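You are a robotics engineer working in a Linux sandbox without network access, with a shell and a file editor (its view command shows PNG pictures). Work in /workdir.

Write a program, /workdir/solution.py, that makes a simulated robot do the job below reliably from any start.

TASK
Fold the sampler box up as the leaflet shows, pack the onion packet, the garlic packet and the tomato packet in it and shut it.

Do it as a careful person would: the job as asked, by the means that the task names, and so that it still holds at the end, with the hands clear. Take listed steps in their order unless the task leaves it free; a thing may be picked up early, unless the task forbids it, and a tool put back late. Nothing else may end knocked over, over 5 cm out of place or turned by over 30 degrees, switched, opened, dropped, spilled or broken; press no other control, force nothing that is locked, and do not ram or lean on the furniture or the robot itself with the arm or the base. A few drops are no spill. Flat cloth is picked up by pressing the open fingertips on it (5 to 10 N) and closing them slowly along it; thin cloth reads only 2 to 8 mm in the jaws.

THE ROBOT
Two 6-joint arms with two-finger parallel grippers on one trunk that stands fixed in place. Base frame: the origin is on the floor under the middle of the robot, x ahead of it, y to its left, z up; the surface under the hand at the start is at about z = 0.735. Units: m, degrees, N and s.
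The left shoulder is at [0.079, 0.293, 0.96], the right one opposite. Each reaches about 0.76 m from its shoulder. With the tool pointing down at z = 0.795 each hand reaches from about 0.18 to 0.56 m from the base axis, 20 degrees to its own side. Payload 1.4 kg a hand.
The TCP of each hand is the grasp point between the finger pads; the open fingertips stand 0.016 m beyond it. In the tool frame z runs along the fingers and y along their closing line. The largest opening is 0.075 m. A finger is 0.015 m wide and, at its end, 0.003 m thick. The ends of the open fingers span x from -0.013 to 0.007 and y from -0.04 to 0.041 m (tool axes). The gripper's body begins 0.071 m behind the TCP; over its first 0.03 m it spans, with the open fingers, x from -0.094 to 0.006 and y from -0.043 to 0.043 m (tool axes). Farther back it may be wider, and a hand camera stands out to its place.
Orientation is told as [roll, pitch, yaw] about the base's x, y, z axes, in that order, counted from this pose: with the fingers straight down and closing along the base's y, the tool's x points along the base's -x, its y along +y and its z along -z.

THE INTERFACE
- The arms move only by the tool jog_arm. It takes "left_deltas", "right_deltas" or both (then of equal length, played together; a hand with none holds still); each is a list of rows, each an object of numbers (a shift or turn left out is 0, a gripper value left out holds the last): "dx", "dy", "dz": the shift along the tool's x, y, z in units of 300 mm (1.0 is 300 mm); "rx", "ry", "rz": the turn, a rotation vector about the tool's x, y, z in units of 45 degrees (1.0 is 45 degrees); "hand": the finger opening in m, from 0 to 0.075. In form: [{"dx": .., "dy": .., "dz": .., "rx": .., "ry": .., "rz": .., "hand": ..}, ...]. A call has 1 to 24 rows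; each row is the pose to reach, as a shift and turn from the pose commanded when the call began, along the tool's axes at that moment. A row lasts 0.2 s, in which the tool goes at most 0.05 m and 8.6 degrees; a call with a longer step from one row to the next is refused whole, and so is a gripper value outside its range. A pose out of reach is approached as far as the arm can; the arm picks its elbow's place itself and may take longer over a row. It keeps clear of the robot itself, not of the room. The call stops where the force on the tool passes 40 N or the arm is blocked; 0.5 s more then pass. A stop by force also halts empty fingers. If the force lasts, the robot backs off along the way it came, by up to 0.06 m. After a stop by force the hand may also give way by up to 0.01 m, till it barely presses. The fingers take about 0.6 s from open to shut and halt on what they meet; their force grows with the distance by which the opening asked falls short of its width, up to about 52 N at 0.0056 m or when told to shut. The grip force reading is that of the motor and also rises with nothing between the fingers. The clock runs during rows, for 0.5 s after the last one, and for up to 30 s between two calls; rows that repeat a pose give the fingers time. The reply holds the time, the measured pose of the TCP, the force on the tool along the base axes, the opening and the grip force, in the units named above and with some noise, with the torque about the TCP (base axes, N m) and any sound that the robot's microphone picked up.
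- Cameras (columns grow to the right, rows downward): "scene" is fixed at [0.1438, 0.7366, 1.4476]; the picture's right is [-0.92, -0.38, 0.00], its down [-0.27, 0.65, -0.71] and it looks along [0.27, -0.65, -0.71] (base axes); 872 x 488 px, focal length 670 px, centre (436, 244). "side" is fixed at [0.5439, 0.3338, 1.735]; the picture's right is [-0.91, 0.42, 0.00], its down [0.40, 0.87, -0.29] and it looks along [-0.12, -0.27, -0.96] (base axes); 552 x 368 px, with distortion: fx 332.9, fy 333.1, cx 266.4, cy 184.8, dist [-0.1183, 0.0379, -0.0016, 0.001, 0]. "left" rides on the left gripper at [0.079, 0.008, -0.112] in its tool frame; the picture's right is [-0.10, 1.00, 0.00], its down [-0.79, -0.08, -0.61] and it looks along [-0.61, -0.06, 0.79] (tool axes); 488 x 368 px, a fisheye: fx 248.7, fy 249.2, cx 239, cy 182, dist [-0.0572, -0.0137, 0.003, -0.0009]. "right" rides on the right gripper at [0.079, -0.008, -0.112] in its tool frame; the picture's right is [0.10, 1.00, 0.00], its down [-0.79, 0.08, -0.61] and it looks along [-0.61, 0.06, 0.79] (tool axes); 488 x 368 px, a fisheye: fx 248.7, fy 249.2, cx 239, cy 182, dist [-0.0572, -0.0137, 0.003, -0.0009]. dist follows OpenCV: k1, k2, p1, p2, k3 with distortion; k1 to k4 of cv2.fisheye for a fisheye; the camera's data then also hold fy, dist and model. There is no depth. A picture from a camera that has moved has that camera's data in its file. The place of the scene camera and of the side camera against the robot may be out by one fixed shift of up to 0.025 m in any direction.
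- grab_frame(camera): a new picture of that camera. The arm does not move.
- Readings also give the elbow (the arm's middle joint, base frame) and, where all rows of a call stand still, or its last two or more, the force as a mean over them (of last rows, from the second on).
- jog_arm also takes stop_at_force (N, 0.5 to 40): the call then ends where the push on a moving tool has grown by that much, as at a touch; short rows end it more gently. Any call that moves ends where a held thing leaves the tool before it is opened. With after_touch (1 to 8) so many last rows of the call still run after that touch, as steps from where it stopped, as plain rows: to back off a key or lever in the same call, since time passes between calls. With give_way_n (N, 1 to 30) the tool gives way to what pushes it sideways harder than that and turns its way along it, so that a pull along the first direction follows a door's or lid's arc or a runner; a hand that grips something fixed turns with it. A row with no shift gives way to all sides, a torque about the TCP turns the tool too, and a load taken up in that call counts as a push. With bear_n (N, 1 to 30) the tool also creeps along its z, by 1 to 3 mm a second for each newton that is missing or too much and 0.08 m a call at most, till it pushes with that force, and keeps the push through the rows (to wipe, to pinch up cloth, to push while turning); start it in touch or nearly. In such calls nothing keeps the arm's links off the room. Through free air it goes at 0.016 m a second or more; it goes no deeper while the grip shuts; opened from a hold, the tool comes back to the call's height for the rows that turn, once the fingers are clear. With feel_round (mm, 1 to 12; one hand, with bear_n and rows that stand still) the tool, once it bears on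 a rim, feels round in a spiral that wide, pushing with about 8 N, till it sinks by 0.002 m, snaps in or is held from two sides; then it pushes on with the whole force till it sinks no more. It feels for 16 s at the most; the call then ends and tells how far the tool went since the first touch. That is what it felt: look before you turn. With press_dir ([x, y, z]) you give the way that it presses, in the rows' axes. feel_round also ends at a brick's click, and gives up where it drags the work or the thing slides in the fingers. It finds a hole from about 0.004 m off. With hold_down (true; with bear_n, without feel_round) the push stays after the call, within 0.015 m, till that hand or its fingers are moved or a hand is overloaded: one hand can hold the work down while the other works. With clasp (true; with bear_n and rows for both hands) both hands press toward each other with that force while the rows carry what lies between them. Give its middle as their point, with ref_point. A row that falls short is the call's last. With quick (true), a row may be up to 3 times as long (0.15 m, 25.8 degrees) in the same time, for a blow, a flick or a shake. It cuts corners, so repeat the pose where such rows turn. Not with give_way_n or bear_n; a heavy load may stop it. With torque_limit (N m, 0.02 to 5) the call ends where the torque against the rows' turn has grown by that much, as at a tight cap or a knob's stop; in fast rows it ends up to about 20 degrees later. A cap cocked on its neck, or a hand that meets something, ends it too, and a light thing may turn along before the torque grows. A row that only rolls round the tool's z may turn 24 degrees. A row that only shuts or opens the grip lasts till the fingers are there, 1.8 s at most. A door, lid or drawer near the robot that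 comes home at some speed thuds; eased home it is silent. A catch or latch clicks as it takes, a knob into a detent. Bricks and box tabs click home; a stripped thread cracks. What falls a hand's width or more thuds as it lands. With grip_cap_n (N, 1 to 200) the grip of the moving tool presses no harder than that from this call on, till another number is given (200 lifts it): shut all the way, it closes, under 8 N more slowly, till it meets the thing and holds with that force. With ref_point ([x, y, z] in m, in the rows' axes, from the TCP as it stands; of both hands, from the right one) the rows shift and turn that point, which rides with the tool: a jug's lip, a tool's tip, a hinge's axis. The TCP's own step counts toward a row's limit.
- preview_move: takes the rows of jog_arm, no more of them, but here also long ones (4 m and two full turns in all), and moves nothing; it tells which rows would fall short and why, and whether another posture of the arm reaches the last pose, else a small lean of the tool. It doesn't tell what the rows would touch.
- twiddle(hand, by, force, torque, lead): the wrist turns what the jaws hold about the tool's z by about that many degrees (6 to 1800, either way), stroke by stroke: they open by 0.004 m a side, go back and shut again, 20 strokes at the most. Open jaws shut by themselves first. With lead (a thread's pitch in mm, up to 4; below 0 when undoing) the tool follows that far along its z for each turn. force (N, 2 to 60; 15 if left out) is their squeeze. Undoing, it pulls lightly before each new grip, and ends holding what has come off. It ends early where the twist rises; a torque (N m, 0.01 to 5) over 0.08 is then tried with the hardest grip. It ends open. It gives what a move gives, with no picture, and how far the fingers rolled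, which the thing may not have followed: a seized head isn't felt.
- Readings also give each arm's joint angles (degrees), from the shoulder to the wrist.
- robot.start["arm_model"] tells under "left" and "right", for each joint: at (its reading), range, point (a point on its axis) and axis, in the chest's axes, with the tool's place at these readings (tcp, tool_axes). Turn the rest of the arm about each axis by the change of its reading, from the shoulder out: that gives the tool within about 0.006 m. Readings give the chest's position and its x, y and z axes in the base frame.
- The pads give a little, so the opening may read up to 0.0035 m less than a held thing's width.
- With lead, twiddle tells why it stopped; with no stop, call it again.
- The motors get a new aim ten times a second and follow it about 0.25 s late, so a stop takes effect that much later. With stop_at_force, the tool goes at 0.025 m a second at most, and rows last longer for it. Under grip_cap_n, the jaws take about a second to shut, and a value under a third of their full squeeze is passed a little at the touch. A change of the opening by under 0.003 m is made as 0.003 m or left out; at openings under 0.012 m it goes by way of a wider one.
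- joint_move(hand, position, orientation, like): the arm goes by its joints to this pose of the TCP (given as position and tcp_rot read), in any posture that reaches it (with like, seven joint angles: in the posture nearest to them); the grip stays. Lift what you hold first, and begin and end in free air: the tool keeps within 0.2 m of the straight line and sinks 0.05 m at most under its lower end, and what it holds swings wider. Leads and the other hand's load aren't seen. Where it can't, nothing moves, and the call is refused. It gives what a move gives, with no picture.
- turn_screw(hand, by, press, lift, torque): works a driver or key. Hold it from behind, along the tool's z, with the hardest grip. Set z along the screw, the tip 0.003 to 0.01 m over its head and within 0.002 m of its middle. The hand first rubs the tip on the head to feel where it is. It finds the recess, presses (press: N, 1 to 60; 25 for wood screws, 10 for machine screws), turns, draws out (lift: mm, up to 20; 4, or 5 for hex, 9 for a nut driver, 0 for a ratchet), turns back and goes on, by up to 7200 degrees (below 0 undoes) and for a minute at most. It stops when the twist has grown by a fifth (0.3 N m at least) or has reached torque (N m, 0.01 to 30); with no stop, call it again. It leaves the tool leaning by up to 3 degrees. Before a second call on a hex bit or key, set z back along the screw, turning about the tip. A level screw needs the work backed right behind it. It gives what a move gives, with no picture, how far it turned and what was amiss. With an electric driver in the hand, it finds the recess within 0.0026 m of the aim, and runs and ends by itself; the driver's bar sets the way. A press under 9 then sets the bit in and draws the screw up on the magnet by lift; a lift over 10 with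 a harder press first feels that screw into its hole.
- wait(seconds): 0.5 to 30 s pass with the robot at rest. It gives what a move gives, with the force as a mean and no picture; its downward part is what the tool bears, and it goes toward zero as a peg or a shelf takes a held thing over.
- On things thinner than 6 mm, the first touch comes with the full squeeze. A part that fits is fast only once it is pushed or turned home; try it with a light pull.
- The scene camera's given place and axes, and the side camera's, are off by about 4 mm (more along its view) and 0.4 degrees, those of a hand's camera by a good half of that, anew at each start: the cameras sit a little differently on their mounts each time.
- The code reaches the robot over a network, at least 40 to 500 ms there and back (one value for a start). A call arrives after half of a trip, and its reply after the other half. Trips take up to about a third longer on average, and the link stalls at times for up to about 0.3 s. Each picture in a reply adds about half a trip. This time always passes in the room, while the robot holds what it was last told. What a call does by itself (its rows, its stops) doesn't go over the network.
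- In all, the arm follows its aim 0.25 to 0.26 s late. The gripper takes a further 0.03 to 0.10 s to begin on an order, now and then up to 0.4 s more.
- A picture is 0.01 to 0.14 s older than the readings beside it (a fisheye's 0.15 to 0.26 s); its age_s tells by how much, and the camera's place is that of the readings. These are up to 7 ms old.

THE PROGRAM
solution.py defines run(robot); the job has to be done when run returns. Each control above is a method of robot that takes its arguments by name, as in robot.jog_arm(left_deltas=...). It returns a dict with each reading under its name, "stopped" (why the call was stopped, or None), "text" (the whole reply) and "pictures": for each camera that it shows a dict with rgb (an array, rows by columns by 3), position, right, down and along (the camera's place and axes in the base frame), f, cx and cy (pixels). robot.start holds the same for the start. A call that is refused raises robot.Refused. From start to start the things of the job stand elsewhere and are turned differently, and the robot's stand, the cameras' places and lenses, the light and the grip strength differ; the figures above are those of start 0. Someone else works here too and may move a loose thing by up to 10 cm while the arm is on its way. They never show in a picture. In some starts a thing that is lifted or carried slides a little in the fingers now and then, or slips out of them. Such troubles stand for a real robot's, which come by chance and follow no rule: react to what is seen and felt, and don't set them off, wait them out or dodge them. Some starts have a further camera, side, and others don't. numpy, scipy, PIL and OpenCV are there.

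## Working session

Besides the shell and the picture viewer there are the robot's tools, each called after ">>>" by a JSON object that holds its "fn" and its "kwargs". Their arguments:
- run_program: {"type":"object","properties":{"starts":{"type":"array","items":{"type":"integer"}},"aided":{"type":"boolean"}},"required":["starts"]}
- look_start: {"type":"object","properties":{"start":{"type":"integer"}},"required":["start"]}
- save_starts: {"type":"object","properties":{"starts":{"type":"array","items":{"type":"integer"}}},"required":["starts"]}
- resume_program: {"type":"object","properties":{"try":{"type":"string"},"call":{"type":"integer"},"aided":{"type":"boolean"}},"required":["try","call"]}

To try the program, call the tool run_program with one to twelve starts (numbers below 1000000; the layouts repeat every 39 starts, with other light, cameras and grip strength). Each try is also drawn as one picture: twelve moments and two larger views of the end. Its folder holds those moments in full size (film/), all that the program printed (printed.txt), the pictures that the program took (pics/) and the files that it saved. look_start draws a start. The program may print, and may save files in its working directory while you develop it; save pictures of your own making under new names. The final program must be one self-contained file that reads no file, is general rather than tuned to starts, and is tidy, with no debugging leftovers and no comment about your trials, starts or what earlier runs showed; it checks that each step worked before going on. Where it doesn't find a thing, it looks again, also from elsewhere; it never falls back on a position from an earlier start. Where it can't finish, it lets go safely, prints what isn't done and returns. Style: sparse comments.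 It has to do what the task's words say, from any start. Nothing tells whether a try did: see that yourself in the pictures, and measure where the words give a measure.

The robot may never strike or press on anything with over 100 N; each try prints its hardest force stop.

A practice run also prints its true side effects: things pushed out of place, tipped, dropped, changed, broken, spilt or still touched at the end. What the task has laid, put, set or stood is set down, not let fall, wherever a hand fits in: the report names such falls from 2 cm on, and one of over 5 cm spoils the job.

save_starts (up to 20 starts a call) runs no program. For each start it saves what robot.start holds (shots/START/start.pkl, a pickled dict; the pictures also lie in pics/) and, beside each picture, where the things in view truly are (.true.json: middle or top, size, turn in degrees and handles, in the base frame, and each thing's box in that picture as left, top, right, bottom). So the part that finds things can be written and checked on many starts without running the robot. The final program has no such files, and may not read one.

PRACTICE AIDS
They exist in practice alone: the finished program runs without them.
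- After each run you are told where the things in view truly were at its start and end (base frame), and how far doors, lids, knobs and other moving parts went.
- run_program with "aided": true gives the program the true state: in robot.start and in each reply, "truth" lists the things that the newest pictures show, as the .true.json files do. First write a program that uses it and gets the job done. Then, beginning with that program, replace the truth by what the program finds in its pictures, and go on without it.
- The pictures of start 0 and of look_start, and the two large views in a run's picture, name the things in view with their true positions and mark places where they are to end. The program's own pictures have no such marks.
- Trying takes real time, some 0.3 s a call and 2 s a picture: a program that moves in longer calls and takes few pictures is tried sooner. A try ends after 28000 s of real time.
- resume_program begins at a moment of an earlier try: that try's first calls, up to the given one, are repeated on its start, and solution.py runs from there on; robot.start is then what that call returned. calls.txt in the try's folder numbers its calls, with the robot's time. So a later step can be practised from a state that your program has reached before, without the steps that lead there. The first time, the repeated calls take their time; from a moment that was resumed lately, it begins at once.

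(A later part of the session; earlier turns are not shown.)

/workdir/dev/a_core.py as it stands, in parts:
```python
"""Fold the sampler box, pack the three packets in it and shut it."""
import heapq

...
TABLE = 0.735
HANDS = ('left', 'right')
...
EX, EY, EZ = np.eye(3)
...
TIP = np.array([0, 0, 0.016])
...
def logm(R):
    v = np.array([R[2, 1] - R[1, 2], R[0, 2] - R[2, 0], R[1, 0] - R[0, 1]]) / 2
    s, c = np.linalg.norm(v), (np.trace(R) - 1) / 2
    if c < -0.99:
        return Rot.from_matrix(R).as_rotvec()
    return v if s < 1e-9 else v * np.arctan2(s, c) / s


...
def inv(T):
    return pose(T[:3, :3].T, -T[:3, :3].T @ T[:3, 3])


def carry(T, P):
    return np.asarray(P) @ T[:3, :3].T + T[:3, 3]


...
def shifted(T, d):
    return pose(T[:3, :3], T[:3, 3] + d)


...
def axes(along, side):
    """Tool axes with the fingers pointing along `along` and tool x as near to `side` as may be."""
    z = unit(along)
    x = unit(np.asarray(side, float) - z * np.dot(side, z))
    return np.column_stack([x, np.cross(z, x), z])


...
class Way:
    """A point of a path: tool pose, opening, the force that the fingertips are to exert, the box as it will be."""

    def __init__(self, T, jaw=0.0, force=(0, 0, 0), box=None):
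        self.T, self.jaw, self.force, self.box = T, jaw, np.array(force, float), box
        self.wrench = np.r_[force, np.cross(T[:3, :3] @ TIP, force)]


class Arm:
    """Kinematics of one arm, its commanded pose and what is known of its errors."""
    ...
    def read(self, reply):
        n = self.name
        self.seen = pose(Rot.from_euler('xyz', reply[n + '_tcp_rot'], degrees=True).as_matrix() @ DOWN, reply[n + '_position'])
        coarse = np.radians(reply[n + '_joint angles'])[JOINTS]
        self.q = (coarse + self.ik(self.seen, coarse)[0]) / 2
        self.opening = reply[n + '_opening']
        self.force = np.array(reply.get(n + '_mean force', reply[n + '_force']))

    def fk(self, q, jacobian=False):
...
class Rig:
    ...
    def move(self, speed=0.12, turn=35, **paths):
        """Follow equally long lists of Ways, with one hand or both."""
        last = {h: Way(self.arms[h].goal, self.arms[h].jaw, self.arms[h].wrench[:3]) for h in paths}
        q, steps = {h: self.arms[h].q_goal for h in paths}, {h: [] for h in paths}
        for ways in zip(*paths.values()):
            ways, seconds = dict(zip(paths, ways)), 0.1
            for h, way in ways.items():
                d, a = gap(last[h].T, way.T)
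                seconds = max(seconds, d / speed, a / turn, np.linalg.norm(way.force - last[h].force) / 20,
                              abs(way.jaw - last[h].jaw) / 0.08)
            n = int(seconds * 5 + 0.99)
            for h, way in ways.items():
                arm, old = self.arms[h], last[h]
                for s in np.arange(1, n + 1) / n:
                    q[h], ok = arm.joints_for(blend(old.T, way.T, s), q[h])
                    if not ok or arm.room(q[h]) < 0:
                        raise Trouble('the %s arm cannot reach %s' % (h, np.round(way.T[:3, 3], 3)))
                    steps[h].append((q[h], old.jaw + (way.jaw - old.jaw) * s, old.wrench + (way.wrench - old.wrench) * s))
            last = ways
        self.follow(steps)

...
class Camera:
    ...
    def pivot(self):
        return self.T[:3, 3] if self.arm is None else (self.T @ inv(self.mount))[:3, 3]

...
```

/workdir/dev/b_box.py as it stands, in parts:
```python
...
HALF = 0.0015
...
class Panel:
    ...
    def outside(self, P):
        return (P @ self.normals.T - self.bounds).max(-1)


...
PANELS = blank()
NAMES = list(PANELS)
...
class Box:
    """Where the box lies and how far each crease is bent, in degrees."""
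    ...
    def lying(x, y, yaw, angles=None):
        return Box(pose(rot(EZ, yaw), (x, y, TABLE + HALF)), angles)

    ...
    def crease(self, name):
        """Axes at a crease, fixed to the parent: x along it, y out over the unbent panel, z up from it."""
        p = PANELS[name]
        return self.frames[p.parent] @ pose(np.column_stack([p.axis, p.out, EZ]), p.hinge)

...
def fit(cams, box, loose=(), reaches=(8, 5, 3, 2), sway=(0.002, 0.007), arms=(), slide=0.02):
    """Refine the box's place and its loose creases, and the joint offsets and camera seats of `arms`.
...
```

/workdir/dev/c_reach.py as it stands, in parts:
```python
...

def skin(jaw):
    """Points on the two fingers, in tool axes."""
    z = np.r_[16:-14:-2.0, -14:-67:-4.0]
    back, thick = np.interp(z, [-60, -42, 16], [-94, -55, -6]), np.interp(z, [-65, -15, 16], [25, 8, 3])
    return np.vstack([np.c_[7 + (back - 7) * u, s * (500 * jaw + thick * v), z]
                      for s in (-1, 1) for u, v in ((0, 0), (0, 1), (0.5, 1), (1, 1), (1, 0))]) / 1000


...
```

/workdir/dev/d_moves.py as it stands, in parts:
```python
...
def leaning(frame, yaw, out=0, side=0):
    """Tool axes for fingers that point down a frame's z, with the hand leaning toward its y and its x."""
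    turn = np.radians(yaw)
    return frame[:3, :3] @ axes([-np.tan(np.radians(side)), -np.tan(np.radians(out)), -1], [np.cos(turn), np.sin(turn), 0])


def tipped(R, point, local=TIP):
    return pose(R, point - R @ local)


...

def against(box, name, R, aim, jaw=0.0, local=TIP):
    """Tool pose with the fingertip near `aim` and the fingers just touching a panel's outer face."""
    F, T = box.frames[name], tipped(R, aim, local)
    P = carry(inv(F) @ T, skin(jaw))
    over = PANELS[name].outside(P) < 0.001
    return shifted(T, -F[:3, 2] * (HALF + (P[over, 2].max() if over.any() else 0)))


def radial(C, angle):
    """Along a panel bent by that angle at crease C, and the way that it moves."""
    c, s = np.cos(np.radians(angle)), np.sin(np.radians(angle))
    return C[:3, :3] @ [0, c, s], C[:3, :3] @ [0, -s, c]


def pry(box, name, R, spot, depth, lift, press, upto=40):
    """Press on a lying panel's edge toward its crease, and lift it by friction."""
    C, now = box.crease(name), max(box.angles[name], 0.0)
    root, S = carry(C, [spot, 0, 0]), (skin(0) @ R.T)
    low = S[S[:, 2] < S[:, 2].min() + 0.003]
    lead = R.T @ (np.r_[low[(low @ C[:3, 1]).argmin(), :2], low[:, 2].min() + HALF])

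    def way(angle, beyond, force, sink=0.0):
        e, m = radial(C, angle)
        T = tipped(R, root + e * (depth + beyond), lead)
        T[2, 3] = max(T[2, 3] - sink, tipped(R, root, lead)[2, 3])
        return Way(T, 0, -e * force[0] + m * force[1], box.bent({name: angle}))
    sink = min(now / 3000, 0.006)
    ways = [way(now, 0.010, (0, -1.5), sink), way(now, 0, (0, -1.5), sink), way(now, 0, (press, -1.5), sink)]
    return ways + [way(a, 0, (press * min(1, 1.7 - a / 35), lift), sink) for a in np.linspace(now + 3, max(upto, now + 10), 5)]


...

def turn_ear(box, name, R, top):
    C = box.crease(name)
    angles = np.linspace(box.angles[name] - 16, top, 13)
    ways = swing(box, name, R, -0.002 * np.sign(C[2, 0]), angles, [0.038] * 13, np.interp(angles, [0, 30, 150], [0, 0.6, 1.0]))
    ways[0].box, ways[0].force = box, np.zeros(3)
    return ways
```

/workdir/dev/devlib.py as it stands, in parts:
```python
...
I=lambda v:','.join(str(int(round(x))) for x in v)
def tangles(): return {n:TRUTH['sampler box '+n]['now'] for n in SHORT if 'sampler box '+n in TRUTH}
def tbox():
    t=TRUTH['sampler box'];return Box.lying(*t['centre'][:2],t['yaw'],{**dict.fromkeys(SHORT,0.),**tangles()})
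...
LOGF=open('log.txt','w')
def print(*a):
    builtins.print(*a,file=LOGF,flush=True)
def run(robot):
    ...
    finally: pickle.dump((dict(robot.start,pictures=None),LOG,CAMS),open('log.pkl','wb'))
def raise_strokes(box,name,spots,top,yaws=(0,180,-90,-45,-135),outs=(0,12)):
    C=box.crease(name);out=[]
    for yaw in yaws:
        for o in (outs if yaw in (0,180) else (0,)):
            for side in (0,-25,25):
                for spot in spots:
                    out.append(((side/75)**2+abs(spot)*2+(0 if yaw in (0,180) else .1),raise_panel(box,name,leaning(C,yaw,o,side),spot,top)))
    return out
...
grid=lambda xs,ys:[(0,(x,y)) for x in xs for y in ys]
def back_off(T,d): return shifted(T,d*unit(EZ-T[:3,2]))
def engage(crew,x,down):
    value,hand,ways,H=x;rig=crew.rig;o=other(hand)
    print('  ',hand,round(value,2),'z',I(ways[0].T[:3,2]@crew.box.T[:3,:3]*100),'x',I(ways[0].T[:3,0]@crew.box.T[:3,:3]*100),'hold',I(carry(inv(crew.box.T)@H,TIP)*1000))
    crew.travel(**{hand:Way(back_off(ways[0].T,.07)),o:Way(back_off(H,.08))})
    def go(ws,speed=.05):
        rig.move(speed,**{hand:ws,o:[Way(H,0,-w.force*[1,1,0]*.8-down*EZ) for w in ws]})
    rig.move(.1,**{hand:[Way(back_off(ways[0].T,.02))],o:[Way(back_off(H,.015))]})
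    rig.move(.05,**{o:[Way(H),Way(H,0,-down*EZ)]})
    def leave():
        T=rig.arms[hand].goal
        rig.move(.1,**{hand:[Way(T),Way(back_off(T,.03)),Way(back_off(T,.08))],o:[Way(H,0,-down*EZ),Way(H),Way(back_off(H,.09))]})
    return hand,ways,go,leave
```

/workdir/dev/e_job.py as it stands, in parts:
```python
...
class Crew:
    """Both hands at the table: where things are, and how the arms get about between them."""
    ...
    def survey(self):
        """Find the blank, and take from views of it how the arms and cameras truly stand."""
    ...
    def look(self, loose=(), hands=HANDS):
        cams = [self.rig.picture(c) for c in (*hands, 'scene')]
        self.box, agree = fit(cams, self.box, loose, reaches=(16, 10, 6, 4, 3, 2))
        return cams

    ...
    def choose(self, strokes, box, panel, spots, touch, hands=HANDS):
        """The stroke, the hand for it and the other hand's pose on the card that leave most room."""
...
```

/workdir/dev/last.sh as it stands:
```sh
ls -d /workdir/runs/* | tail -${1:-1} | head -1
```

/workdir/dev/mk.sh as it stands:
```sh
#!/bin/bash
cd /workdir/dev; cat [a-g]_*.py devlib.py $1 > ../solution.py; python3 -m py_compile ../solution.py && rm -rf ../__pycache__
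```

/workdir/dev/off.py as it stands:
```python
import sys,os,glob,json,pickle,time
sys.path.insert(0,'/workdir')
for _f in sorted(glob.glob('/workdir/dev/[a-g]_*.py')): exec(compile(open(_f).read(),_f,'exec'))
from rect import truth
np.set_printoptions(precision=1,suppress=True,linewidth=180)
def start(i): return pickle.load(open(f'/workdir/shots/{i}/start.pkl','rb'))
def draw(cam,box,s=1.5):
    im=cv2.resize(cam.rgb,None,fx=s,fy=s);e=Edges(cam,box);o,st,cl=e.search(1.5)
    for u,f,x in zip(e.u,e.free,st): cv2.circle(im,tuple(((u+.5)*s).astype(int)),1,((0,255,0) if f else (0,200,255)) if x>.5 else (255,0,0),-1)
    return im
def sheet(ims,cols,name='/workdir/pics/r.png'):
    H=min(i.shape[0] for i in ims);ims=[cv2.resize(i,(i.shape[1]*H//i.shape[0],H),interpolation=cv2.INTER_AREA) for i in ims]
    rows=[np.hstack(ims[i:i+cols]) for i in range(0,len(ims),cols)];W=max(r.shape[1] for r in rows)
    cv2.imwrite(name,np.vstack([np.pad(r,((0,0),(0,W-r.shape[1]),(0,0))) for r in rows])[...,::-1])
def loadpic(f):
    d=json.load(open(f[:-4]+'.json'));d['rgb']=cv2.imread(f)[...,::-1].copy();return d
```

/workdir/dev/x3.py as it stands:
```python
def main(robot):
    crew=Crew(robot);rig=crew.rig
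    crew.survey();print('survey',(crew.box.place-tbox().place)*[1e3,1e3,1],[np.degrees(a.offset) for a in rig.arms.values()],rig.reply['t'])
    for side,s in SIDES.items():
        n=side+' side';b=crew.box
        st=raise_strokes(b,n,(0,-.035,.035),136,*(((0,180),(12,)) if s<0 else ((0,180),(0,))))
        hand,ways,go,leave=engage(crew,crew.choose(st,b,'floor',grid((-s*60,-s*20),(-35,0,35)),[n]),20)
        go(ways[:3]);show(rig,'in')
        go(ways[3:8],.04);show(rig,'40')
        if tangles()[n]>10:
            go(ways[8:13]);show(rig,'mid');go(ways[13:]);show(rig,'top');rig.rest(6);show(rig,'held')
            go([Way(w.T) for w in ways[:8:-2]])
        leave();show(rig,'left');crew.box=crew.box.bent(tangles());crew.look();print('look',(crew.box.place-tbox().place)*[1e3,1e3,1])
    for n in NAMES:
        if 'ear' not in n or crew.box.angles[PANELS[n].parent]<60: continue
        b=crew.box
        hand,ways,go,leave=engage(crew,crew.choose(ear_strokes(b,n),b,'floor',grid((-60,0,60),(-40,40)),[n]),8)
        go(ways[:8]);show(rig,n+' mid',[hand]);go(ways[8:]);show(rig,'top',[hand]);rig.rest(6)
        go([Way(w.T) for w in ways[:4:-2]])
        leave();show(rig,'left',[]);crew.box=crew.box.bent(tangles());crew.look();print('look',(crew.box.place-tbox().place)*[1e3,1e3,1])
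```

```bash
cd /workdir/dev; python3 - <<'E'
s=open('a_core.py').read()
s=s.replace('''force=(0, 0, 0), box=None):''','''force=(0, 0, 0), box=None, at=TIP):''').replace("np.cross(T[:3, :3] @ TIP, force)","np.cross(T[:3, :3] @ at, force)")
s=s.replace('''        last = {h: Way(self.arms[h].goal, self.arms[h].jaw, self.arms[h].wrench[:3]) for h in paths}
''','''        last = {h: Way(self.arms[h].goal, self.arms[h].jaw, self.arms[h].wrench[:3]) for h in paths}
        for h in paths:
            last[h].wrench = self.arms[h].wrench
''')
open('a_core.py','w').write(s)
s=open('c_reach.py').read()
s=s.replace('''def skin(jaw):
    """Points on the two fingers, in tool axes."""''','''@lru_cache(maxsize=256)
def skin(jaw, finger=0):
    """Points on one finger (1 or -1, by its side in y) or on both, in tool axes."""''').replace("for s in (-1, 1) for u, v","for s in ([finger] if finger else [-1, 1]) for u, v")
open('c_reach.py','w').write(s)
s=open('d_moves.py').read()
a=s.index("def against(");b=s.index("def radial(")
s=s[:a]+'''def fingertip(jaw, finger):
    return TIP + EY * finger * jaw / 2


def against(box, name, R, aim, jaw=0.0, finger=0):
    """Tool pose with the fingertip near `aim` and the finger just touching a panel's outer face."""
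    F, T = box.frames[name], tipped(R, aim, fingertip(jaw, finger))
    P = carry(inv(F) @ T, skin(jaw, finger))
    over = PANELS[name].outside(P) < 0.001
    return shifted(T, -F[:3, 2] * (HALF + (P[over, 2].max() if over.any() else 0)))


'''+s[b:]
a=s.index("def pry(");b=s.index("def turn_ear(")
s=s[:a]+'''def pry(box, name, R, spot, depth, lift, press, jaw, finger, upto=40):
    """Press a finger's pad on a lying panel's edge toward its crease, and lift the edge by friction."""
    C, now = box.crease(name), max(box.angles[name], 0.0)
    root, tip = carry(C, [spot, 0, 0]), fingertip(jaw, finger)
    floor = TABLE - (skin(jaw, finger) @ R[2]).min()

    def way(angle, beyond, inward, upward):
        e, m = radial(C, angle)
        T = tipped(R, root + e * (depth + beyond), tip)
        T[2, 3] = floor + max(depth * e[2] - min(now / 2000, 0.008), 0)
        return Way(T, jaw, m * upward - e * inward, box.bent({name: angle}), tip)
    ways = [way(now, 0.010, 0, -1.5), way(now, 0, 0, -1.5), way(now, 0, press, -1.5)]
    return ways + [way(a, 0, press * min(1, 1.7 - a / 35), lift) for a in np.linspace(now + 3, max(upto, now + 10), 5)]


def swing(box, name, R, spot, angles, radii, forces, jaw=0.0, finger=0):
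    """Push a panel round its crease."""
    C, ways = box.crease(name), []
    for angle, radius, force in zip(angles, radii, forces):
        e, m = radial(C, angle)
        bent = box.bent({name: angle})
        T = against(bent, name, R, carry(C, [spot, 0, 0]) + e * radius, jaw, finger)
        ways.append(Way(T, jaw, m * force, bent, fingertip(jaw, finger)))
    return ways


def raise_panel(box, name, R, spot, top, press=10, jaw=0.065):
    depth, moment, finger = PANELS[name].depth, 0.11, int(np.sign(R[:, 1] @ box.crease(name)[:3, 1]))
    angles = np.linspace(55, top, 10)
    radii = depth * np.interp(angles, [45, 80], [1, 0.72])
    forces = moment * np.interp(angles, [55, 160], [0.8, 1.1]) / radii
    return pry(box, name, R, spot, depth, 3, press, jaw, finger) + swing(box, name, R, spot, angles, radii, forces, jaw, finger)


'''+s[b:]
open('d_moves.py','w').write(s)
s=open('devlib.py').read()
s=s.replace("yaws=(0,180,-90,-45,-135),outs=(0,12)","yaws=(0,180),outs=(10,)")
s=s.replace("Way(back_off(ways[0].T,.07))","Way(back_off(ways[0].T,.07),ways[0].jaw)").replace("Way(back_off(ways[0].T,.02))","Way(back_off(ways[0].T,.02),ways[0].jaw)")
s=s.replace("T=rig.arms[hand].goal\n","T=rig.arms[hand].goal;j=rig.arms[hand].jaw\n").replace("[Way(T),Way(back_off(T,.03)),Way(back_off(T,.08))]","[Way(T,j),Way(back_off(T,.03),j),Way(back_off(T,.08),j)]")
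open('devlib.py','w').write(s)
s=open('x3.py').read()
s=s.replace(",*(((0,180),(12,)) if s<0 else ((0,180),(0,)))","").replace("Way(w.T) for","Way(w.T,w.jaw) for")
open('x3.py','w').write(s)
E
sed -i 's/^import heapq/import heapq\nfrom functools import lru_cache/' a_core.py; ./mk.sh x3.py
```

```text
(no output)
```

>>> {"fn": "run_program", "kwargs": {"starts": [4], "aided": true}}

```text
start 4: the program ran to its end; ended at 81 s after 43 calls; force stops 0; side effects: none; picture: runs/013_start4/film.png
truly, at the start (base frame, m): sampler box middle [0.376, 0.166, 0.736], turned -103.0 degrees; onion packet middle [0.359, -0.12, 0.751], turned -35.0 degrees; sampler box inside top [0.378, 0.166, 0.738], turned -103.0 degrees; garlic packet middle [0.433, -0.167, 0.751], turned -32.0 degrees; tomato packet middle [0.508, -0.213, 0.751], turned -29.0 degrees; sampler box right front ear middle [0.257, 0.07, 0.736], turned to -0.0 degrees (shut 90.0, open 0.0); sampler box right side middle [0.349, 0.049, 0.736], turned to 0.0 degrees (shut 90.0, open 0.0); sampler box front wall middle [0.286, 0.187, 0.736], turned to -0.0 degrees (shut 90.0, open 0.0); packet tray middle [0.433, -0.167, 0.74], turned -122.0 degrees; sampler box wall top middle [0.259, 0.193, 0.736], turned to -0.0 degrees (shut 90.0, open 0.0); sampler box inner wall middle [0.234, 0.199, 0.736], turned to -0.0 degrees (shut 90.0, open 0.0); sampler box right back ear middle [0.439, 0.029, 0.736], turned to 0.0 degrees (shut 90.0, open 0.0); sampler box back wall middle [0.467, 0.146, 0.736], turned to -0.0 degrees (shut 90.0, open 0.0); sampler box left front ear middle [0.31, 0.304, 0.736], turned to -0.0 degrees (shut 90.0, open 0.0); sampler box left side middle [0.403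, 0.284, 0.736], turned to 0.0 degrees (shut 90.0, open 0.0); sampler box left back ear middle [0.493, 0.263, 0.736], turned to 0.0 degrees (shut 90.0, open 0.0)
truly, at the end (base frame, m): sampler box middle [0.376, 0.166, 0.736], turned -103.0 degrees; onion packet middle [0.359, -0.12, 0.751], turned -35.0 degrees; sampler box inside top [0.378, 0.166, 0.738], turned -103.0 degrees; garlic packet middle [0.433, -0.167, 0.751], turned -32.0 degrees; tomato packet middle [0.508, -0.213, 0.751], turned -29.0 degrees; sampler box left side middle [0.403, 0.283, 0.739], turned to 7.2 degrees (shut 90.0, open 0.0); sampler box right side middle [0.35, 0.049, 0.737], turned to 0.3 degrees (shut 90.0, open 0.0); sampler box left front ear middle [0.31, 0.304, 0.739], turned to -0.0 degrees (shut 90.0, open 0.0); sampler box right front ear middle [0.257, 0.07, 0.737], turned to 0.0 degrees (shut 90.0, open 0.0); sampler box left back ear middle [0.493, 0.263, 0.739], turned to 0.0 degrees (shut 90.0, open 0.0); sampler box front wall middle [0.286, 0.187, 0.737], turned to 0.0 degrees (shut 90.0, open 0.0); sampler box back wall middle [0.467, 0.146, 0.737], turned to 0.0 degrees (shut 90.0, open 0.0); sampler box right back ear middle [0.44, 0.029, 0.737], turned to 0.0 degrees (shut 90.0, open 0.0); sampler box wall top middle [0.26, 0.193, 0.737], turned to -0.0 degrees (shut 90.0, open 0.0); sampler box inner wall middle [0.234, 0.199, 0.737], turned to -0.0 degrees (shut 90.0, open 0.0); sampler box left lid wing middle [0.579, 0.233, 0.737], turned to -0.0 degrees (shut 90.0, open 0.0)
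truly, parts that move: sampler box right front ear turns from 90 (shut) to 0 (open) degrees: -0 at the start, -0 to -0 on the way, 0 at the end; sampler box right side turns from 90 (shut) to 0 (open) degrees: 0 at the start, 0 to 0.3 on the way, 0.3 at the end; sampler box front wall turns from 90 (shut) to 0 (open) degrees: -0 at the start, -0 to -0 on the way, 0 at the end; sampler box wall top turns from 90 (shut) to 0 (open) degrees: -0 at the start, -0 to -0 on the way, -0 at the end; sampler box inner wall turns from 90 (shut) to 0 (open) degrees: -0 at the start, -0 to -0 on the way, -0 at the end; sampler box right back ear turns from 90 (shut) to 0 (open) degrees: 0 at the start, 0 to 0 on the way, 0 at the end; sampler box back wall turns from 90 (shut) to 0 (open) degrees: -0 at the start, -0 to 0.1 on the way, 0 at the end; sampler box left front ear turns from 90 (shut) to 0 (open) degrees: -0 at the start, -0 to -0 on the way, -0 at the end
```

```bash
cd /workdir; cat $(dev/last.sh)/log.txt
```

```text
survey [ 5.5 -1.   0.1] [array([ 0.6,  0.1, -0.1, -1.2,  1.6,  1.7]), array([-0.5,  0.7, -0.5,  0.6,  0.6, -0.7])] 47.2
   left -0.34 z 17,0,-98 x 0,-100,0 hold 60,-35,3
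in  | 376,166,736,-103,0 L e-3,-4,-1 R e-4,-1,-4
40 LS7 | 376,166,736,-103,0 L e-9,-29,1 R e-4,-2,-4
left LS7 | 376,167,736,-103,0 L e-1,-3,-1 R e1,-1,0
look [ 4.2 -0.1 -0. ]
   right -0.46 z -16,42,-89 x -7,-91,-41 hold -60,0,3
in LS7 | 376,167,736,-103,0 L e-3,1,-4 R e-2,4,2
40 LS7 | 376,167,736,-103,0 L e-2,2,-5 R e15,47,27
left LS7 | 376,166,736,-103,0 L e2,0,-1 R e1,1,-3
look [4.8 0.9 0.1]
```

```bash
cd /workdir/dev; python3 - <<'E'
s=open('d_moves.py').read()
s=s.replace("way(now, 0.010, 0, -1.5), way(now, 0, 0, -1.5), way(now, 0, press, -1.5)]","way(now, 0.010, 0, -3), way(now, 0, 1, -3.5), way(now, 0, press, -3.5)]")
open('d_moves.py','w').write(s)
E
cat > x4.py <<'E'
def main(robot):
    crew=Crew(robot);rig=crew.rig
    crew.survey();print('survey',(crew.box.place-tbox().place)*[1e3,1e3,1])
    for n,panel,spots in (('left side','floor',grid((60,20),(-35,0,35))),('right side','floor',grid((-60,-20),(-35,0,35))),('left lid wing','lid',grid((65,25),(160,190,220))),('right lid wing','lid',grid((-65,-25),(160,190,220))),('lid flap','lid',grid((-45,0,45),(125,150)))):
        b=crew.box;C=b.crease(n)
        for lean,side,N,sp in ((20,20,12,.06),(20,0,12,.06),(10,20,12,.06),(10,0,12,.06),(10,0,16,.06),(10,0,12,.15)):
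            st=[(0,raise_panel(b,n,leaning(C,yaw,lean,sd),0,136,N)[:8]) for yaw in (0,180) for sd in {side,-side}]
            x=crew.choose(st,b,panel,spots,[n])
            if len(x)<2: print(n,lean,side,'no plan');continue
            hand,ways,go,leave=engage(crew,x,20)
            out=[]
            for k in range(3):
                go(ways[:3]);e=(rig.arms[hand].tool-rig.arms[hand].goal)[:3,3]@C[:3,:3]*1000
                go(ways[3:8],sp);e2=(rig.arms[hand].tool-rig.arms[hand].goal)[:3,3]@C[:3,:3]*1000;a=tangles().get(n,-1)
                out.append(f'in {I(e)} up {I(e2)} a{a:.0f}')
                go([Way(ways[7].T,.065),Way(shifted(ways[7].T,C[:3,1]*.03),.065),Way(shifted(ways[0].T,EZ*.01),.065)],.1)
                if a>20 or a<1: break
            leave();print(n,lean,side,N,sp,*out,sep=' | ');crew.box=crew.box.bent(tangles());crew.look();b=crew.box.bent({n:0});C=b.crease(n)
            if a>3: break
E
./mk.sh x4.py
```

```text
(no output)
```

>>> {"fn": "run_program", "kwargs": {"starts": [26], "aided": true}}

```text
start 26: the program ran to its end; ended at 74 s after 32 calls; force stops 0; side effects: none; picture: runs/014_start26/film.png
truly, at the start (base frame, m): sampler box middle [0.332, 0.078, 0.736], turned -137.0 degrees; onion packet middle [0.453, -0.453, 0.751], turned 104.0 degrees; sampler box inside top [0.333, 0.077, 0.738], turned -137.0 degrees; garlic packet middle [0.428, -0.368, 0.751], turned 107.0 degrees; tomato packet middle [0.403, -0.284, 0.751], turned 110.0 degrees; sampler box right side middle [0.244, -0.004, 0.736], turned to 0.0 degrees (shut 90.0, open 0.0); sampler box right back ear middle [0.306, -0.071, 0.736], turned to 0.0 degrees (shut 90.0, open 0.0); sampler box right front ear middle [0.18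, 0.066, 0.736], turned to -0.0 degrees (shut 90.0, open 0.0); sampler box back wall middle [0.395, 0.01, 0.736], turned to -0.0 degrees (shut 90.0, open 0.0); packet tray middle [0.428, -0.368, 0.74], turned 17.0 degrees; sampler box right lid wing middle [0.376, -0.131, 0.736], turned to 0.0 degrees (shut 90.0, open 0.0); sampler box front wall middle [0.269, 0.146, 0.736], turned to -0.0 degrees (shut 90.0, open 0.0); sampler box lid middle [0.454, -0.055, 0.736], turned to -0.0 degrees (shut 90.0, open 0.0); sampler box wall top middle [0.251, 0.166, 0.736], turned to -0.0 degrees (shut 90.0, open 0.0); sampler box inner wall middle [0.233, 0.185, 0.736], turned to 0.0 degrees (shut 90.0, open 0.0); sampler box left side middle [0.421, 0.159, 0.736], turned to 0.0 degrees (shut 90.0, open 0.0)
truly, at the end (base frame, m): sampler box middle [0.332, 0.078, 0.736], turned -137.0 degrees; onion packet middle [0.453, -0.453, 0.751], turned 104.0 degrees; sampler box inside top [0.333, 0.077, 0.738], turned -137.0 degrees; garlic packet middle [0.428, -0.368, 0.751], turned 107.0 degrees; tomato packet middle [0.403, -0.284, 0.751], turned 110.0 degrees; sampler box left side middle [0.421, 0.159, 0.737], turned to 0.0 degrees (shut 90.0, open 0.0); sampler box right side middle [0.244, -0.004, 0.737], turned to 0.1 degrees (shut 90.0, open 0.0); sampler box left front ear middle [0.356, 0.229, 0.737], turned to 0.0 degrees (shut 90.0, open 0.0); sampler box right back ear middle [0.307, -0.071, 0.737], turned to 0.1 degrees (shut 90.0, open 0.0); sampler box right front ear middle [0.18, 0.066, 0.737], turned to 0.0 degrees (shut 90.0, open 0.0); sampler box left back ear middle [0.483, 0.091, 0.737], turned to 0.1 degrees (shut 90.0, open 0.0); sampler box back wall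 middle [0.395, 0.01, 0.737], turned to 0.0 degrees (shut 90.0, open 0.0); sampler box front wall middle [0.269, 0.146, 0.737], turned to 0.0 degrees (shut 90.0, open 0.0); sampler box wall top middle [0.251, 0.166, 0.737], turned to -0.0 degrees (shut 90.0, open 0.0); sampler box inner wall middle [0.233, 0.185, 0.737], turned to -0.0 degrees (shut 90.0, open 0.0); sampler box right lid wing middle [0.376, -0.131, 0.737], turned to 0.0 degrees (shut 90.0, open 0.0)
truly, parts that move: sampler box right side turns from 90 (shut) to 0 (open) degrees: 0 at the start, 0 to 0.1 on the way, 0.1 at the end; sampler box right back ear turns from 90 (shut) to 0 (open) degrees: 0 at the start, 0 to 0.1 on the way, 0.1 at the end; sampler box right front ear turns from 90 (shut) to 0 (open) degrees: -0 at the start, -0 to -0 on the way, 0 at the end; sampler box back wall turns from 90 (shut) to 0 (open) degrees: -0 at the start, -0 to 0.1 on the way, 0 at the end; sampler box right lid wing turns from 90 (shut) to 0 (open) degrees: 0 at the start, 0 to 0 on the way, 0 at the end; sampler box front wall turns from 90 (shut) to 0 (open) degrees: -0 at the start, -0 to -0 on the way, 0 at the end; sampler box lid turns from 90 (shut) to 0 (open) degrees: -0 at the start, -0 to -0 on the way, -0 at the end; sampler box wall top turns from 90 (shut) to 0 (open) degrees: -0 at the start, -0 to -0 on the way, -0 at the end
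```

```bash
cd /workdir; cat $(dev/last.sh)/log.txt
```

```text
survey [10.7 -1.4 -0.2]
   left -0.05 z 32,32,-89 x 11,-95,-30 hold 60,0,2
Traceback (most recent call last):
  File "solution.py", line 1000, in run
    try: main(robot)
         ~~~~^^^^^^^
  File "solution.py", line 1048, in main
    leave();print(n,lean,side,N,sp,*out,sep=' | ');crew.box=crew.box.bent(tangles());crew.look();b=crew.box.bent({n:0});C=b.crease(n)
            ~~~~~^^^^^^^^^^^^^^^^^^^^^^^^^^^^^^^^^
TypeError: print() got an unexpected keyword argument 'sep'
```

```bash
cd /workdir/dev; sed -i 's/^def print(\*a):/def print(*a,**k):/; s/file=LOGF,flush=True)/file=LOGF,flush=True,**k)/' devlib.py; ./mk.sh x4.py
cat >> off.py <<'E'
def runcams(d):
    """cameras of a run, as they were made in it"""
    st,LOG,CAMS=pickle.load(open(d+'/log.pkl','rb'));fs=[f for f in sorted(glob.glob(d+'/pics/*.png')) if not os.path.basename(f).startswith('000_')]
    arms={h:Arm(h,st) for h in HANDS};out=[]
    for f,c in zip(fs,CAMS):
        e=[e for e in LOG if e['r']['t']<=c['t']][-1]
        for a in arms.values(): a.read(e['r'])
        cam=Camera(loadpic(f),arms.get(c['name']));cam.links=c['links'];cam.info=c;cam.file=f;out.append(cam)
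    return arms,out
def truebox(th):
    t=th['sampler box'];return Box.lying(*t['centre'][:2],t['yaw'],{n:th.get('sampler box '+n,{}).get('now',0.) for n in NAMES[1:]})
E
cat > t4.py <<'E'
from off import *
for d in sys.argv[1:]:
  for slide in (.02,1e-4):
    arms,cams=runcams(d);cams=cams[2:12];tb=truebox(cams[0].info['truth']);T0=[c.T.copy() for c in cams]
    b,ag=fit(cams,tb,reaches=(24,16,10,6,4,3,2,2),sway=(.0015,.005),arms=list(arms.values()),slide=slide)
    print((b.place-tb.place)*[1e3,1e3,1],ag.sum())
    for a in arms.values(): print(' ',np.degrees(a.offset),a.seat[:3,3]*1e3,np.degrees(logm(a.seat[:3,:3])))
    for c in cams[2:]:
        M=c.arm.fk(c.q+c.arm.offset)@c.arm.seat@c.mount;D=c.T@inv(M);p=c.pivot();print('    ',((carry(D,p)-p)*1e3),np.degrees(logm(D[:3,:3])),end='')
    print()
sheet([draw(c,b,1) for c in cams],4)
E
python3 t4.py ../runs/013_start4 ../runs/014_start26
```

```text
[ 5.5 -1.   0.1] 1728
  [ 0.6  0.1 -0.1 -1.2  1.6  1.7] [-1.1 -0.3  0.3] [-0.  0. -0.]
  [-0.5  0.7 -0.5  0.6  0.6 -0.7] [ 3.5  0.  -0.2] [ 0.   0.2 -0. ]
     [-0.   0.4  0.6] [ 0.  -0.   0.2]     [-0.5  0.2 -0.3] [ 0.  -0.1 -0.4]     [-0.2 -0.2 -0.8] [-0.1  0.   0.6]     [ 0.1 -0.7 -0.2] [ 0.3  0.1 -0.3]     [-0.9 -0.2  0.3] [-0.1  0.1  0.1]     [ 1.4  0.8 -0.4] [ 0.1 -0.1 -0.5]     [ 0.1 -0.   1.8] [-0.2 -0.3  0.4]     [-0.   0.1 -1.8] [-0.1  0.2 -0. ]
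[ 0. -0.  0.] 1735
  [ 0.7 -1.1  1.8 -1.8  1.6  1.7] [-1.4 -0.2  0.4] [-0.  -0.1 -0. ]
  [-0.   0.1  0.7  0.2  0.8 -0.2] [ 3.2  0.1 -0.9] [ 0.   0.1 -0. ]
     [-0.8  0.6  0.7] [ 0.  -0.   0.2]     [-0.6  0.7 -0.6] [ 0.  -0.2 -0.4]     [-0.7 -0.6 -1. ] [-0.1 -0.   0.6]     [ 0.4 -0.9 -0. ] [ 0.3  0.  -0.3]     [-1.5 -0.2  0.5] [-0.1  0.   0.1]     [ 0.6  1.2 -0.9] [ 0.1 -0.  -0.6]     [-0.4 -0.1  1.8] [-0.1 -0.4  0.4]     [ 0.6 -0.4 -2. ] [-0.2  0.  -0.1]
[10.6 -1.3 -0.2] 1676
  [-1.2  0.3 -0.5 -0.1 -0.3  2.2] [ 2.3 -0.7  0.3] [-0.   0.3 -0. ]
  [ 0.9  0.2 -0.5 -2.3  2.5  0.5] [-0.4  0.9 -0.2] [-0.1 -0.1 -0. ]
     [-0.   0.1 -0. ] [0.  0.1 0.1]     [ 0.2 -0.3  1.5] [ 0.  -0.1 -0.3]     [ 1.2 -0.2 -0.8] [-0.1 -0.1  0.6]     [-0.9  0.1 -0.7] [ 0.2  0.1 -0.3]     [-0.1  0.1  0.3] [-0.1 -0.1  0.2]     [-0.1  0.5 -1.4] [-0.   0.2 -0.2]     [-0.1  0.2  0.3] [-0.1 -0.3  0.3]     [ 0.3 -0.9 -1. ] [-0.2  0.  -0.2]
[ 0. -0. -0.] 1663
  [-0.5 -1.6  2.8 -1.2 -0.2  3. ] [ 1.8 -0.4  0.6] [ 0.   0.1 -0. ]
  [ 1.9 -1.   1.7 -3.   2.6  1.2] [-0.9  0.7 -0.3] [-0.1 -0.2  0. ]
     [-1.1  1.2  0.1] [0.1 0.  0.1]     [-0.2  0.7  1.1] [-0.2 -0.2 -0.3]     [ 0.1 -0.6 -1.5] [-0.1 -0.1  0.6]     [-0.2 -0.3 -0.4] [ 0.3 -0.1 -0.3]     [ 0.2 -0.2  1. ] [-0.2 -0.2  0.2]     [-1.1  0.7 -1.8] [-0.1  0.2 -0.3]     [-0.7 -0.  -0. ] [ 0.1 -0.4  0.2]     [ 0.5 -1.1 -1. ] [-0.2 -0.1 -0.2]
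```

View /workdir/pics/r.png

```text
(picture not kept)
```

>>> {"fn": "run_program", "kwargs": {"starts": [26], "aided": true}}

```text
start 26: the program ran to its end; ended at 256 s after 134 calls; force stops 1, the hardest at 40 N; side effects: none; picture: runs/015_start26/film.png
truly, at the start (base frame, m): sampler box middle [0.332, 0.078, 0.736], turned -137.0 degrees; onion packet middle [0.453, -0.453, 0.751], turned 104.0 degrees; sampler box inside top [0.333, 0.077, 0.738], turned -137.0 degrees; garlic packet middle [0.428, -0.368, 0.751], turned 107.0 degrees; tomato packet middle [0.403, -0.284, 0.751], turned 110.0 degrees; sampler box right side middle [0.244, -0.004, 0.736], turned to 0.0 degrees (shut 90.0, open 0.0); sampler box right back ear middle [0.306, -0.071, 0.736], turned to 0.0 degrees (shut 90.0, open 0.0); sampler box right front ear middle [0.18, 0.066, 0.736], turned to -0.0 degrees (shut 90.0, open 0.0); sampler box back wall middle [0.395, 0.01, 0.736], turned to -0.0 degrees (shut 90.0, open 0.0); packet tray middle [0.428, -0.368, 0.74], turned 17.0 degrees; sampler box right lid wing middle [0.376, -0.131, 0.736], turned to 0.0 degrees (shut 90.0, open 0.0); sampler box front wall middle [0.269, 0.146, 0.736], turned to -0.0 degrees (shut 90.0, open 0.0); sampler box lid middle [0.454, -0.055, 0.736], turned to -0.0 degrees (shut 90.0, open 0.0); sampler box wall top middle [0.251, 0.166, 0.736], turned to -0.0 degrees (shut 90.0, open 0.0); sampler box inner wall middle [0.233, 0.185, 0.736], turned to 0.0 degrees (shut 90.0, open 0.0); sampler box left side middle [0.421, 0.159, 0.736], turned to 0.0 degrees (shut 90.0, open 0.0)
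truly, at the end (base frame, m): sampler box middle [0.335, 0.078, 0.736], turned -136.0 degrees; onion packet middle [0.453, -0.453, 0.751], turned 104.0 degrees; sampler box inside top [0.337, 0.077, 0.738], turned -136.0 degrees; garlic packet middle [0.428, -0.368, 0.751], turned 107.0 degrees; tomato packet middle [0.403, -0.284, 0.751], turned 110.0 degrees; sampler box left side middle [0.422, 0.162, 0.741], turned to 10.3 degrees (shut 90.0, open 0.0); sampler box left back ear middle [0.485, 0.095, 0.741], turned to 0.0 degrees (shut 90.0, open 0.0); sampler box left front ear middle [0.356, 0.23, 0.741], turned to -0.0 degrees (shut 90.0, open 0.0); sampler box left lid wing middle [0.541, 0.023, 0.737], turned to 0.0 degrees (shut 90.0, open 0.0); sampler box leaflet middle [0.797, 0.091, 0.868], turned -89.0 degrees; sampler box back wall middle [0.4, 0.012, 0.737], turned to 0.1 degrees (shut 90.0, open 0.0); sampler box front wall middle [0.271, 0.145, 0.737], turned to 0.2 degrees (shut 90.0, open 0.0); sampler box wall top middle [0.252, 0.165, 0.737], turned to -0.0 degrees (shut 90.0, open 0.0); sampler box inner wall middle [0.234, 0.184, 0.737], turned to -0.0 degrees (shut 90.0, open 0.0); sampler box lid middle [0.46, -0.051, 0.737], turned to -0.1 degrees (shut 90.0, open 0.0); sampler box lid flap middle [0.518, -0.111, 0.737], turned to 0.0 degrees (shut 90.0, open 0.0)
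truly, parts that move: sampler box right side turns from 90 (shut) to 0 (open) degrees: 0 at the start, 0 to 0.1 on the way, -0 at the end; sampler box right back ear turns from 90 (shut) to 0 (open) degrees: 0 at the start, 0 to 0.2 on the way, 0.2 at the end; sampler box right front ear turns from 90 (shut) to 0 (open) degrees: -0 at the start, -0 to -0 on the way, 0 at the end; sampler box back wall turns from 90 (shut) to 0 (open) degrees: -0 at the start, -0 to 0.1 on the way, 0.1 at the end; sampler box right lid wing turns from 90 (shut) to 0 (open) degrees: 0 at the start, 0 to 0 on the way, 0 at the end; sampler box front wall turns from 90 (shut) to 0 (open) degrees: -0 at the start, -0 to 0.2 on the way, 0.2 at the end; sampler box lid turns from 90 (shut) to 0 (open) degrees: -0 at the start, -0.1 to -0 on the way, -0.1 at the end; sampler box wall top turns from 90 (shut) to 0 (open) degrees: -0 at the start, -0 to -0 on the way, -0 at the end
```

```bash
cd /workdir; cat $(dev/last.sh)/log.txt
```

```text
survey [10.6 -1.5 -0.2]
   left -0.05 z 32,32,-89 x 11,-95,-30 hold 60,0,2
left side | 20 | 20 | 12 | 0.06 | in -6,-6,-1 up -21,-45,-5 a0
   left -0.19 z 34,0,-94 x 0,-100,0 hold 60,0,2
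left side | 20 | 0 | 12 | 0.06 | in 0,-7,1 up -9,-42,-1 a0
   left -0.22 z 16,34,-93 x 6,-94,-33 hold 60,-35,4
left side | 10 | 20 | 12 | 0.06 | in -8,-6,-1 up -21,-43,-8 a2 | in -6,-6,-1 up -6,1,-8 a31
   right -0.01 z -32,-32,-89 x 11,-95,30 hold -60,-35,2
right side | 20 | 20 | 12 | 0.06 | in -8,-8,1 up -11,-60,35 a-0
   right -0.03 z -34,0,-94 x 0,100,0 hold -60,0,3
right side | 20 | 0 | 12 | 0.06 | in -11,57,53 up -18,84,40 a-0
   right -0.15 z -16,34,-93 x 6,94,33 hold -60,0,3
right side | 10 | 20 | 12 | 0.06 | in -18,80,103 up -32,107,92 a-0
   right -0.17 z -17,0,-98 x 0,100,0 hold -60,0,3
right side | 10 | 0 | 12 | 0.06 | in 73,147,140 up 55,171,128 a-0
   right -0.24 z -17,0,-98 x 0,100,0 hold -60,35,3
right side | 10 | 0 | 16 | 0.06 | in 101,162,141 up 99,172,109 a-0
   right -0.17 z -17,0,-98 x 0,100,0 hold -60,0,3
right side | 10 | 0 | 12 | 0.15 | in 150,216,232 up 129,225,213 a-0
left lid wing 20 20 no plan
left lid wing 20 0 no plan
left lid wing 10 20 no plan
left lid wing 10 0 no plan
left lid wing 10 0 no plan
left lid wing 10 0 no plan
   right -0.11 z -32,-32,-89 x 11,-95,30 hold -65,160,4
right lid wing | 20 | 20 | 12 | 0.06 | in 333,310,336 up 310,318,308 a0
   right -0.13 z -34,0,-94 x 0,-100,0 hold -65,160,4
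Traceback (most recent call last):
  File "solution.py", line 1000, in run
    try: main(robot)
         ~~~~^^^^^^^
  File "solution.py", line 1040, in main
    hand,ways,go,leave=engage(crew,x,20)
                       ~~~~~~^^^^^^^^^^^
  File "solution.py", line 1026, in engage
    rig.move(.05,**{o:[Way(H),Way(H,0,-down*EZ)]})
    ~~~~~~~~^^^^^^^^^^^^^^^^^^^^^^^^^^^^^^^^^^^^^^
  File "solution.py", line 261, in move
    self.follow(steps)
    ~~~~~~~~~~~^^^^^^^
  File "solution.py", line 275, in follow
    raise Trouble('stopped: %s' % stopped)
<run_path>.Trouble: stopped: stopped in row 5 (left hand): the force on the tool passed its limit at 40 N (the readings are from after the stop); the commanded pose is now the measured one
```

```bash
cd /workdir/dev; head -c 400 ../runs/015_start26/calls.txt; grep -v "jog_arm *$" ../runs/015_start26/calls.txt | grep -iv grab | cut -c1-220 | sed -n '45,60p'; cat > t5.py <<'E'
from off import *
st,LOG,CAMS=pickle.load(open(sys.argv[1]+'/log.pkl','rb'))
print(LOG[5]['r'].keys())
arm=Arm('right',st)
for i,e in enumerate(LOG):
    a=e['arms']['right'];d=np.degrees(a['q']-a['qg'])
    if np.abs(d).max()>3 and 38<i<62: print(i,e['r']['t'],d,np.degrees(a['qc']),arm.fk(a['qc'])[:3,3]*1e3,e['r']['stopped'],[(k,v) for k,v in e['r'].items() if 'short' in k or 'note' in k])
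E
python3 t5.py ../runs/015_start26 | head -30
```

```text
1 0.9 s joint_move
2 2.1 s joint_move
3 2.4 s grab_frame
4 2.9 s grab_frame
5 7.4 s jog_arm
6 7.7 s grab_frame
7 8.2 s grab_frame
8 12.7 s jog_arm
9 13.1 s grab_frame
10 17.3 s jog_arm
11 17.6 s grab_frame
12 23.6 s jog_arm
13 25.8 s jog_arm
14 26.1 s grab_frame
15 30.4 s jog_arm
16 30.7 s grab_frame
17 34.7 s jog_arm
18 35.1 s grab_frame
19 39.5 s jog_arm
20 39.9 s grab_frame
21 45.8 s jog_arm
22dict_keys(['stopped', 't', 'left_position', 'left_tcp_rot', 'left_force', 'left_wrist_torque', 'left_opening', 'left_grip_force', 'left_joint angles', 'left_elbow', 'right_position', 'right_tcp_rot', 'right_force', 'right_wrist_torque', 'right_opening', 'right_grip_force', 'right_joint angles', 'right_elbow', "left joints allow a turn about the tool's z of", "right joints allow a turn about the tool's z of", 'chest position', 'chest axes', 'truth'])
42 138.5 [-0.3 -1.3 -3.  -9.5  2.4  1.7] [ 39.2  23.3 129.2  -1.9  70.7  89.3] [306.   25.3 824.2] None []
45 151.6 [-12.8  -1.4   2.   -0.8 -11.7  63.7] [ 56.   12.1 131.8  21.   85.7 -12.7] [219.5 -58.8 811.9] None []
46 152.7 [-12.8  -1.3   1.9  -0.7 -11.8  62.8] [ 67.2  13.5 129.9  21.5  96.2 -68.4] [238.7 -26.3 824.8] None []
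47 153.7 [-12.2 -11.2   0.3  10.9 -11.6  63.3] [ 66.   23.4 133.2   8.5  94.8 -69. ] [241.5 -27.8 768.8] None []
48 156.1 [-12.2 -11.2   0.3  10.9 -11.6  63.3] [ 66.   23.4 133.2   8.5  94.8 -69. ] [241.5 -27.8 768.8] None []
49 157.1 [-11.2 -16.8   2.8  14.2 -11.2  64.3] [ 64.4  28.  125.7  -9.3  97.2 -72.6] [302.9  62.2 802.5] None []
50 159.4 [-13.8 -15.5   4.8  15.3 -16.5  60.9] [ 64.   22.5 123.3   5.   95.7 -72.2] [293.2  43.9 823.1] None []
51 160.4 [-14.8 -16.5  -1.1  22.2 -18.6  59.6] [ 65.8  25.8 131.    6.5  94.7 -69.3] [249.5 -13.1 765.4] None []
52 163.7 [-21.9 -10.8  -8.6  26.  -19.5  53.5] [ 67.4   8.2 128.2  26.3  96.2 -67. ] [238.4 -24.3 855.6] None []
53 168.3 [-28.1  -8.1  -7.   23.7 -37.9  35.5] [ 74.4  33.2 105.4  46.8 110.1 -56.6] [236.5  -9.7 822.9] None []
54 169.8 [-23.8 -13.4  -4.6  26.8 -38.9  37.8] [ 72.4  39.7 110.   35.5 110.2 -59.4] [246.4 -20.9 768.1] None []
55 172.2 [-23.8 -13.4  -4.5  26.2 -38.9  37.9] [ 72.4  39.7 110.   35.5 110.2 -59.4] [246.4 -20.9 768.1] None []
56 173.3 [-22.5 -17.7  -2.5  28.9 -39.   39.3] [ 70.4  42.9 103.2  18.5 114.1 -63.5] [299.6  63.6 776.1] None []
57 175.5 [-25.6 -14.4  -1.2  31.7 -42.3  34.1] [ 69.9  38.4 101.   31.2 112.4 -63.3] [292.9  45.6 807.3] None []
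58 177.7 [-18.  -18.4  -4.7  40.7 -54.3  33.8] [ 71.8  41.  108.5  33.5 110.1 -60.1] [253.4 -10.5 762.5] None []
59 180.2 [-26.4  -7.9  -8.7  36.5 -52.8  26.8] [ 74.7  28.8 103.7  50.9 109.6 -56.3] [234.6  -4.6 853.3] None []
60 184.2 [-18.2 -18.3   1.7  28.3 -41.3  48.5] [ 63.7  18.8 119.9  33.5  90.4 -70.6] [244.9 -23.2 825.7] None []
61 186.1 [ -9.1 -26.6   8.4  21.3 -43.2  60.3] [ 63.4  28.9 122.3  23.1  90.4 -70.9] [245.1 -26.  765.2] None []
```

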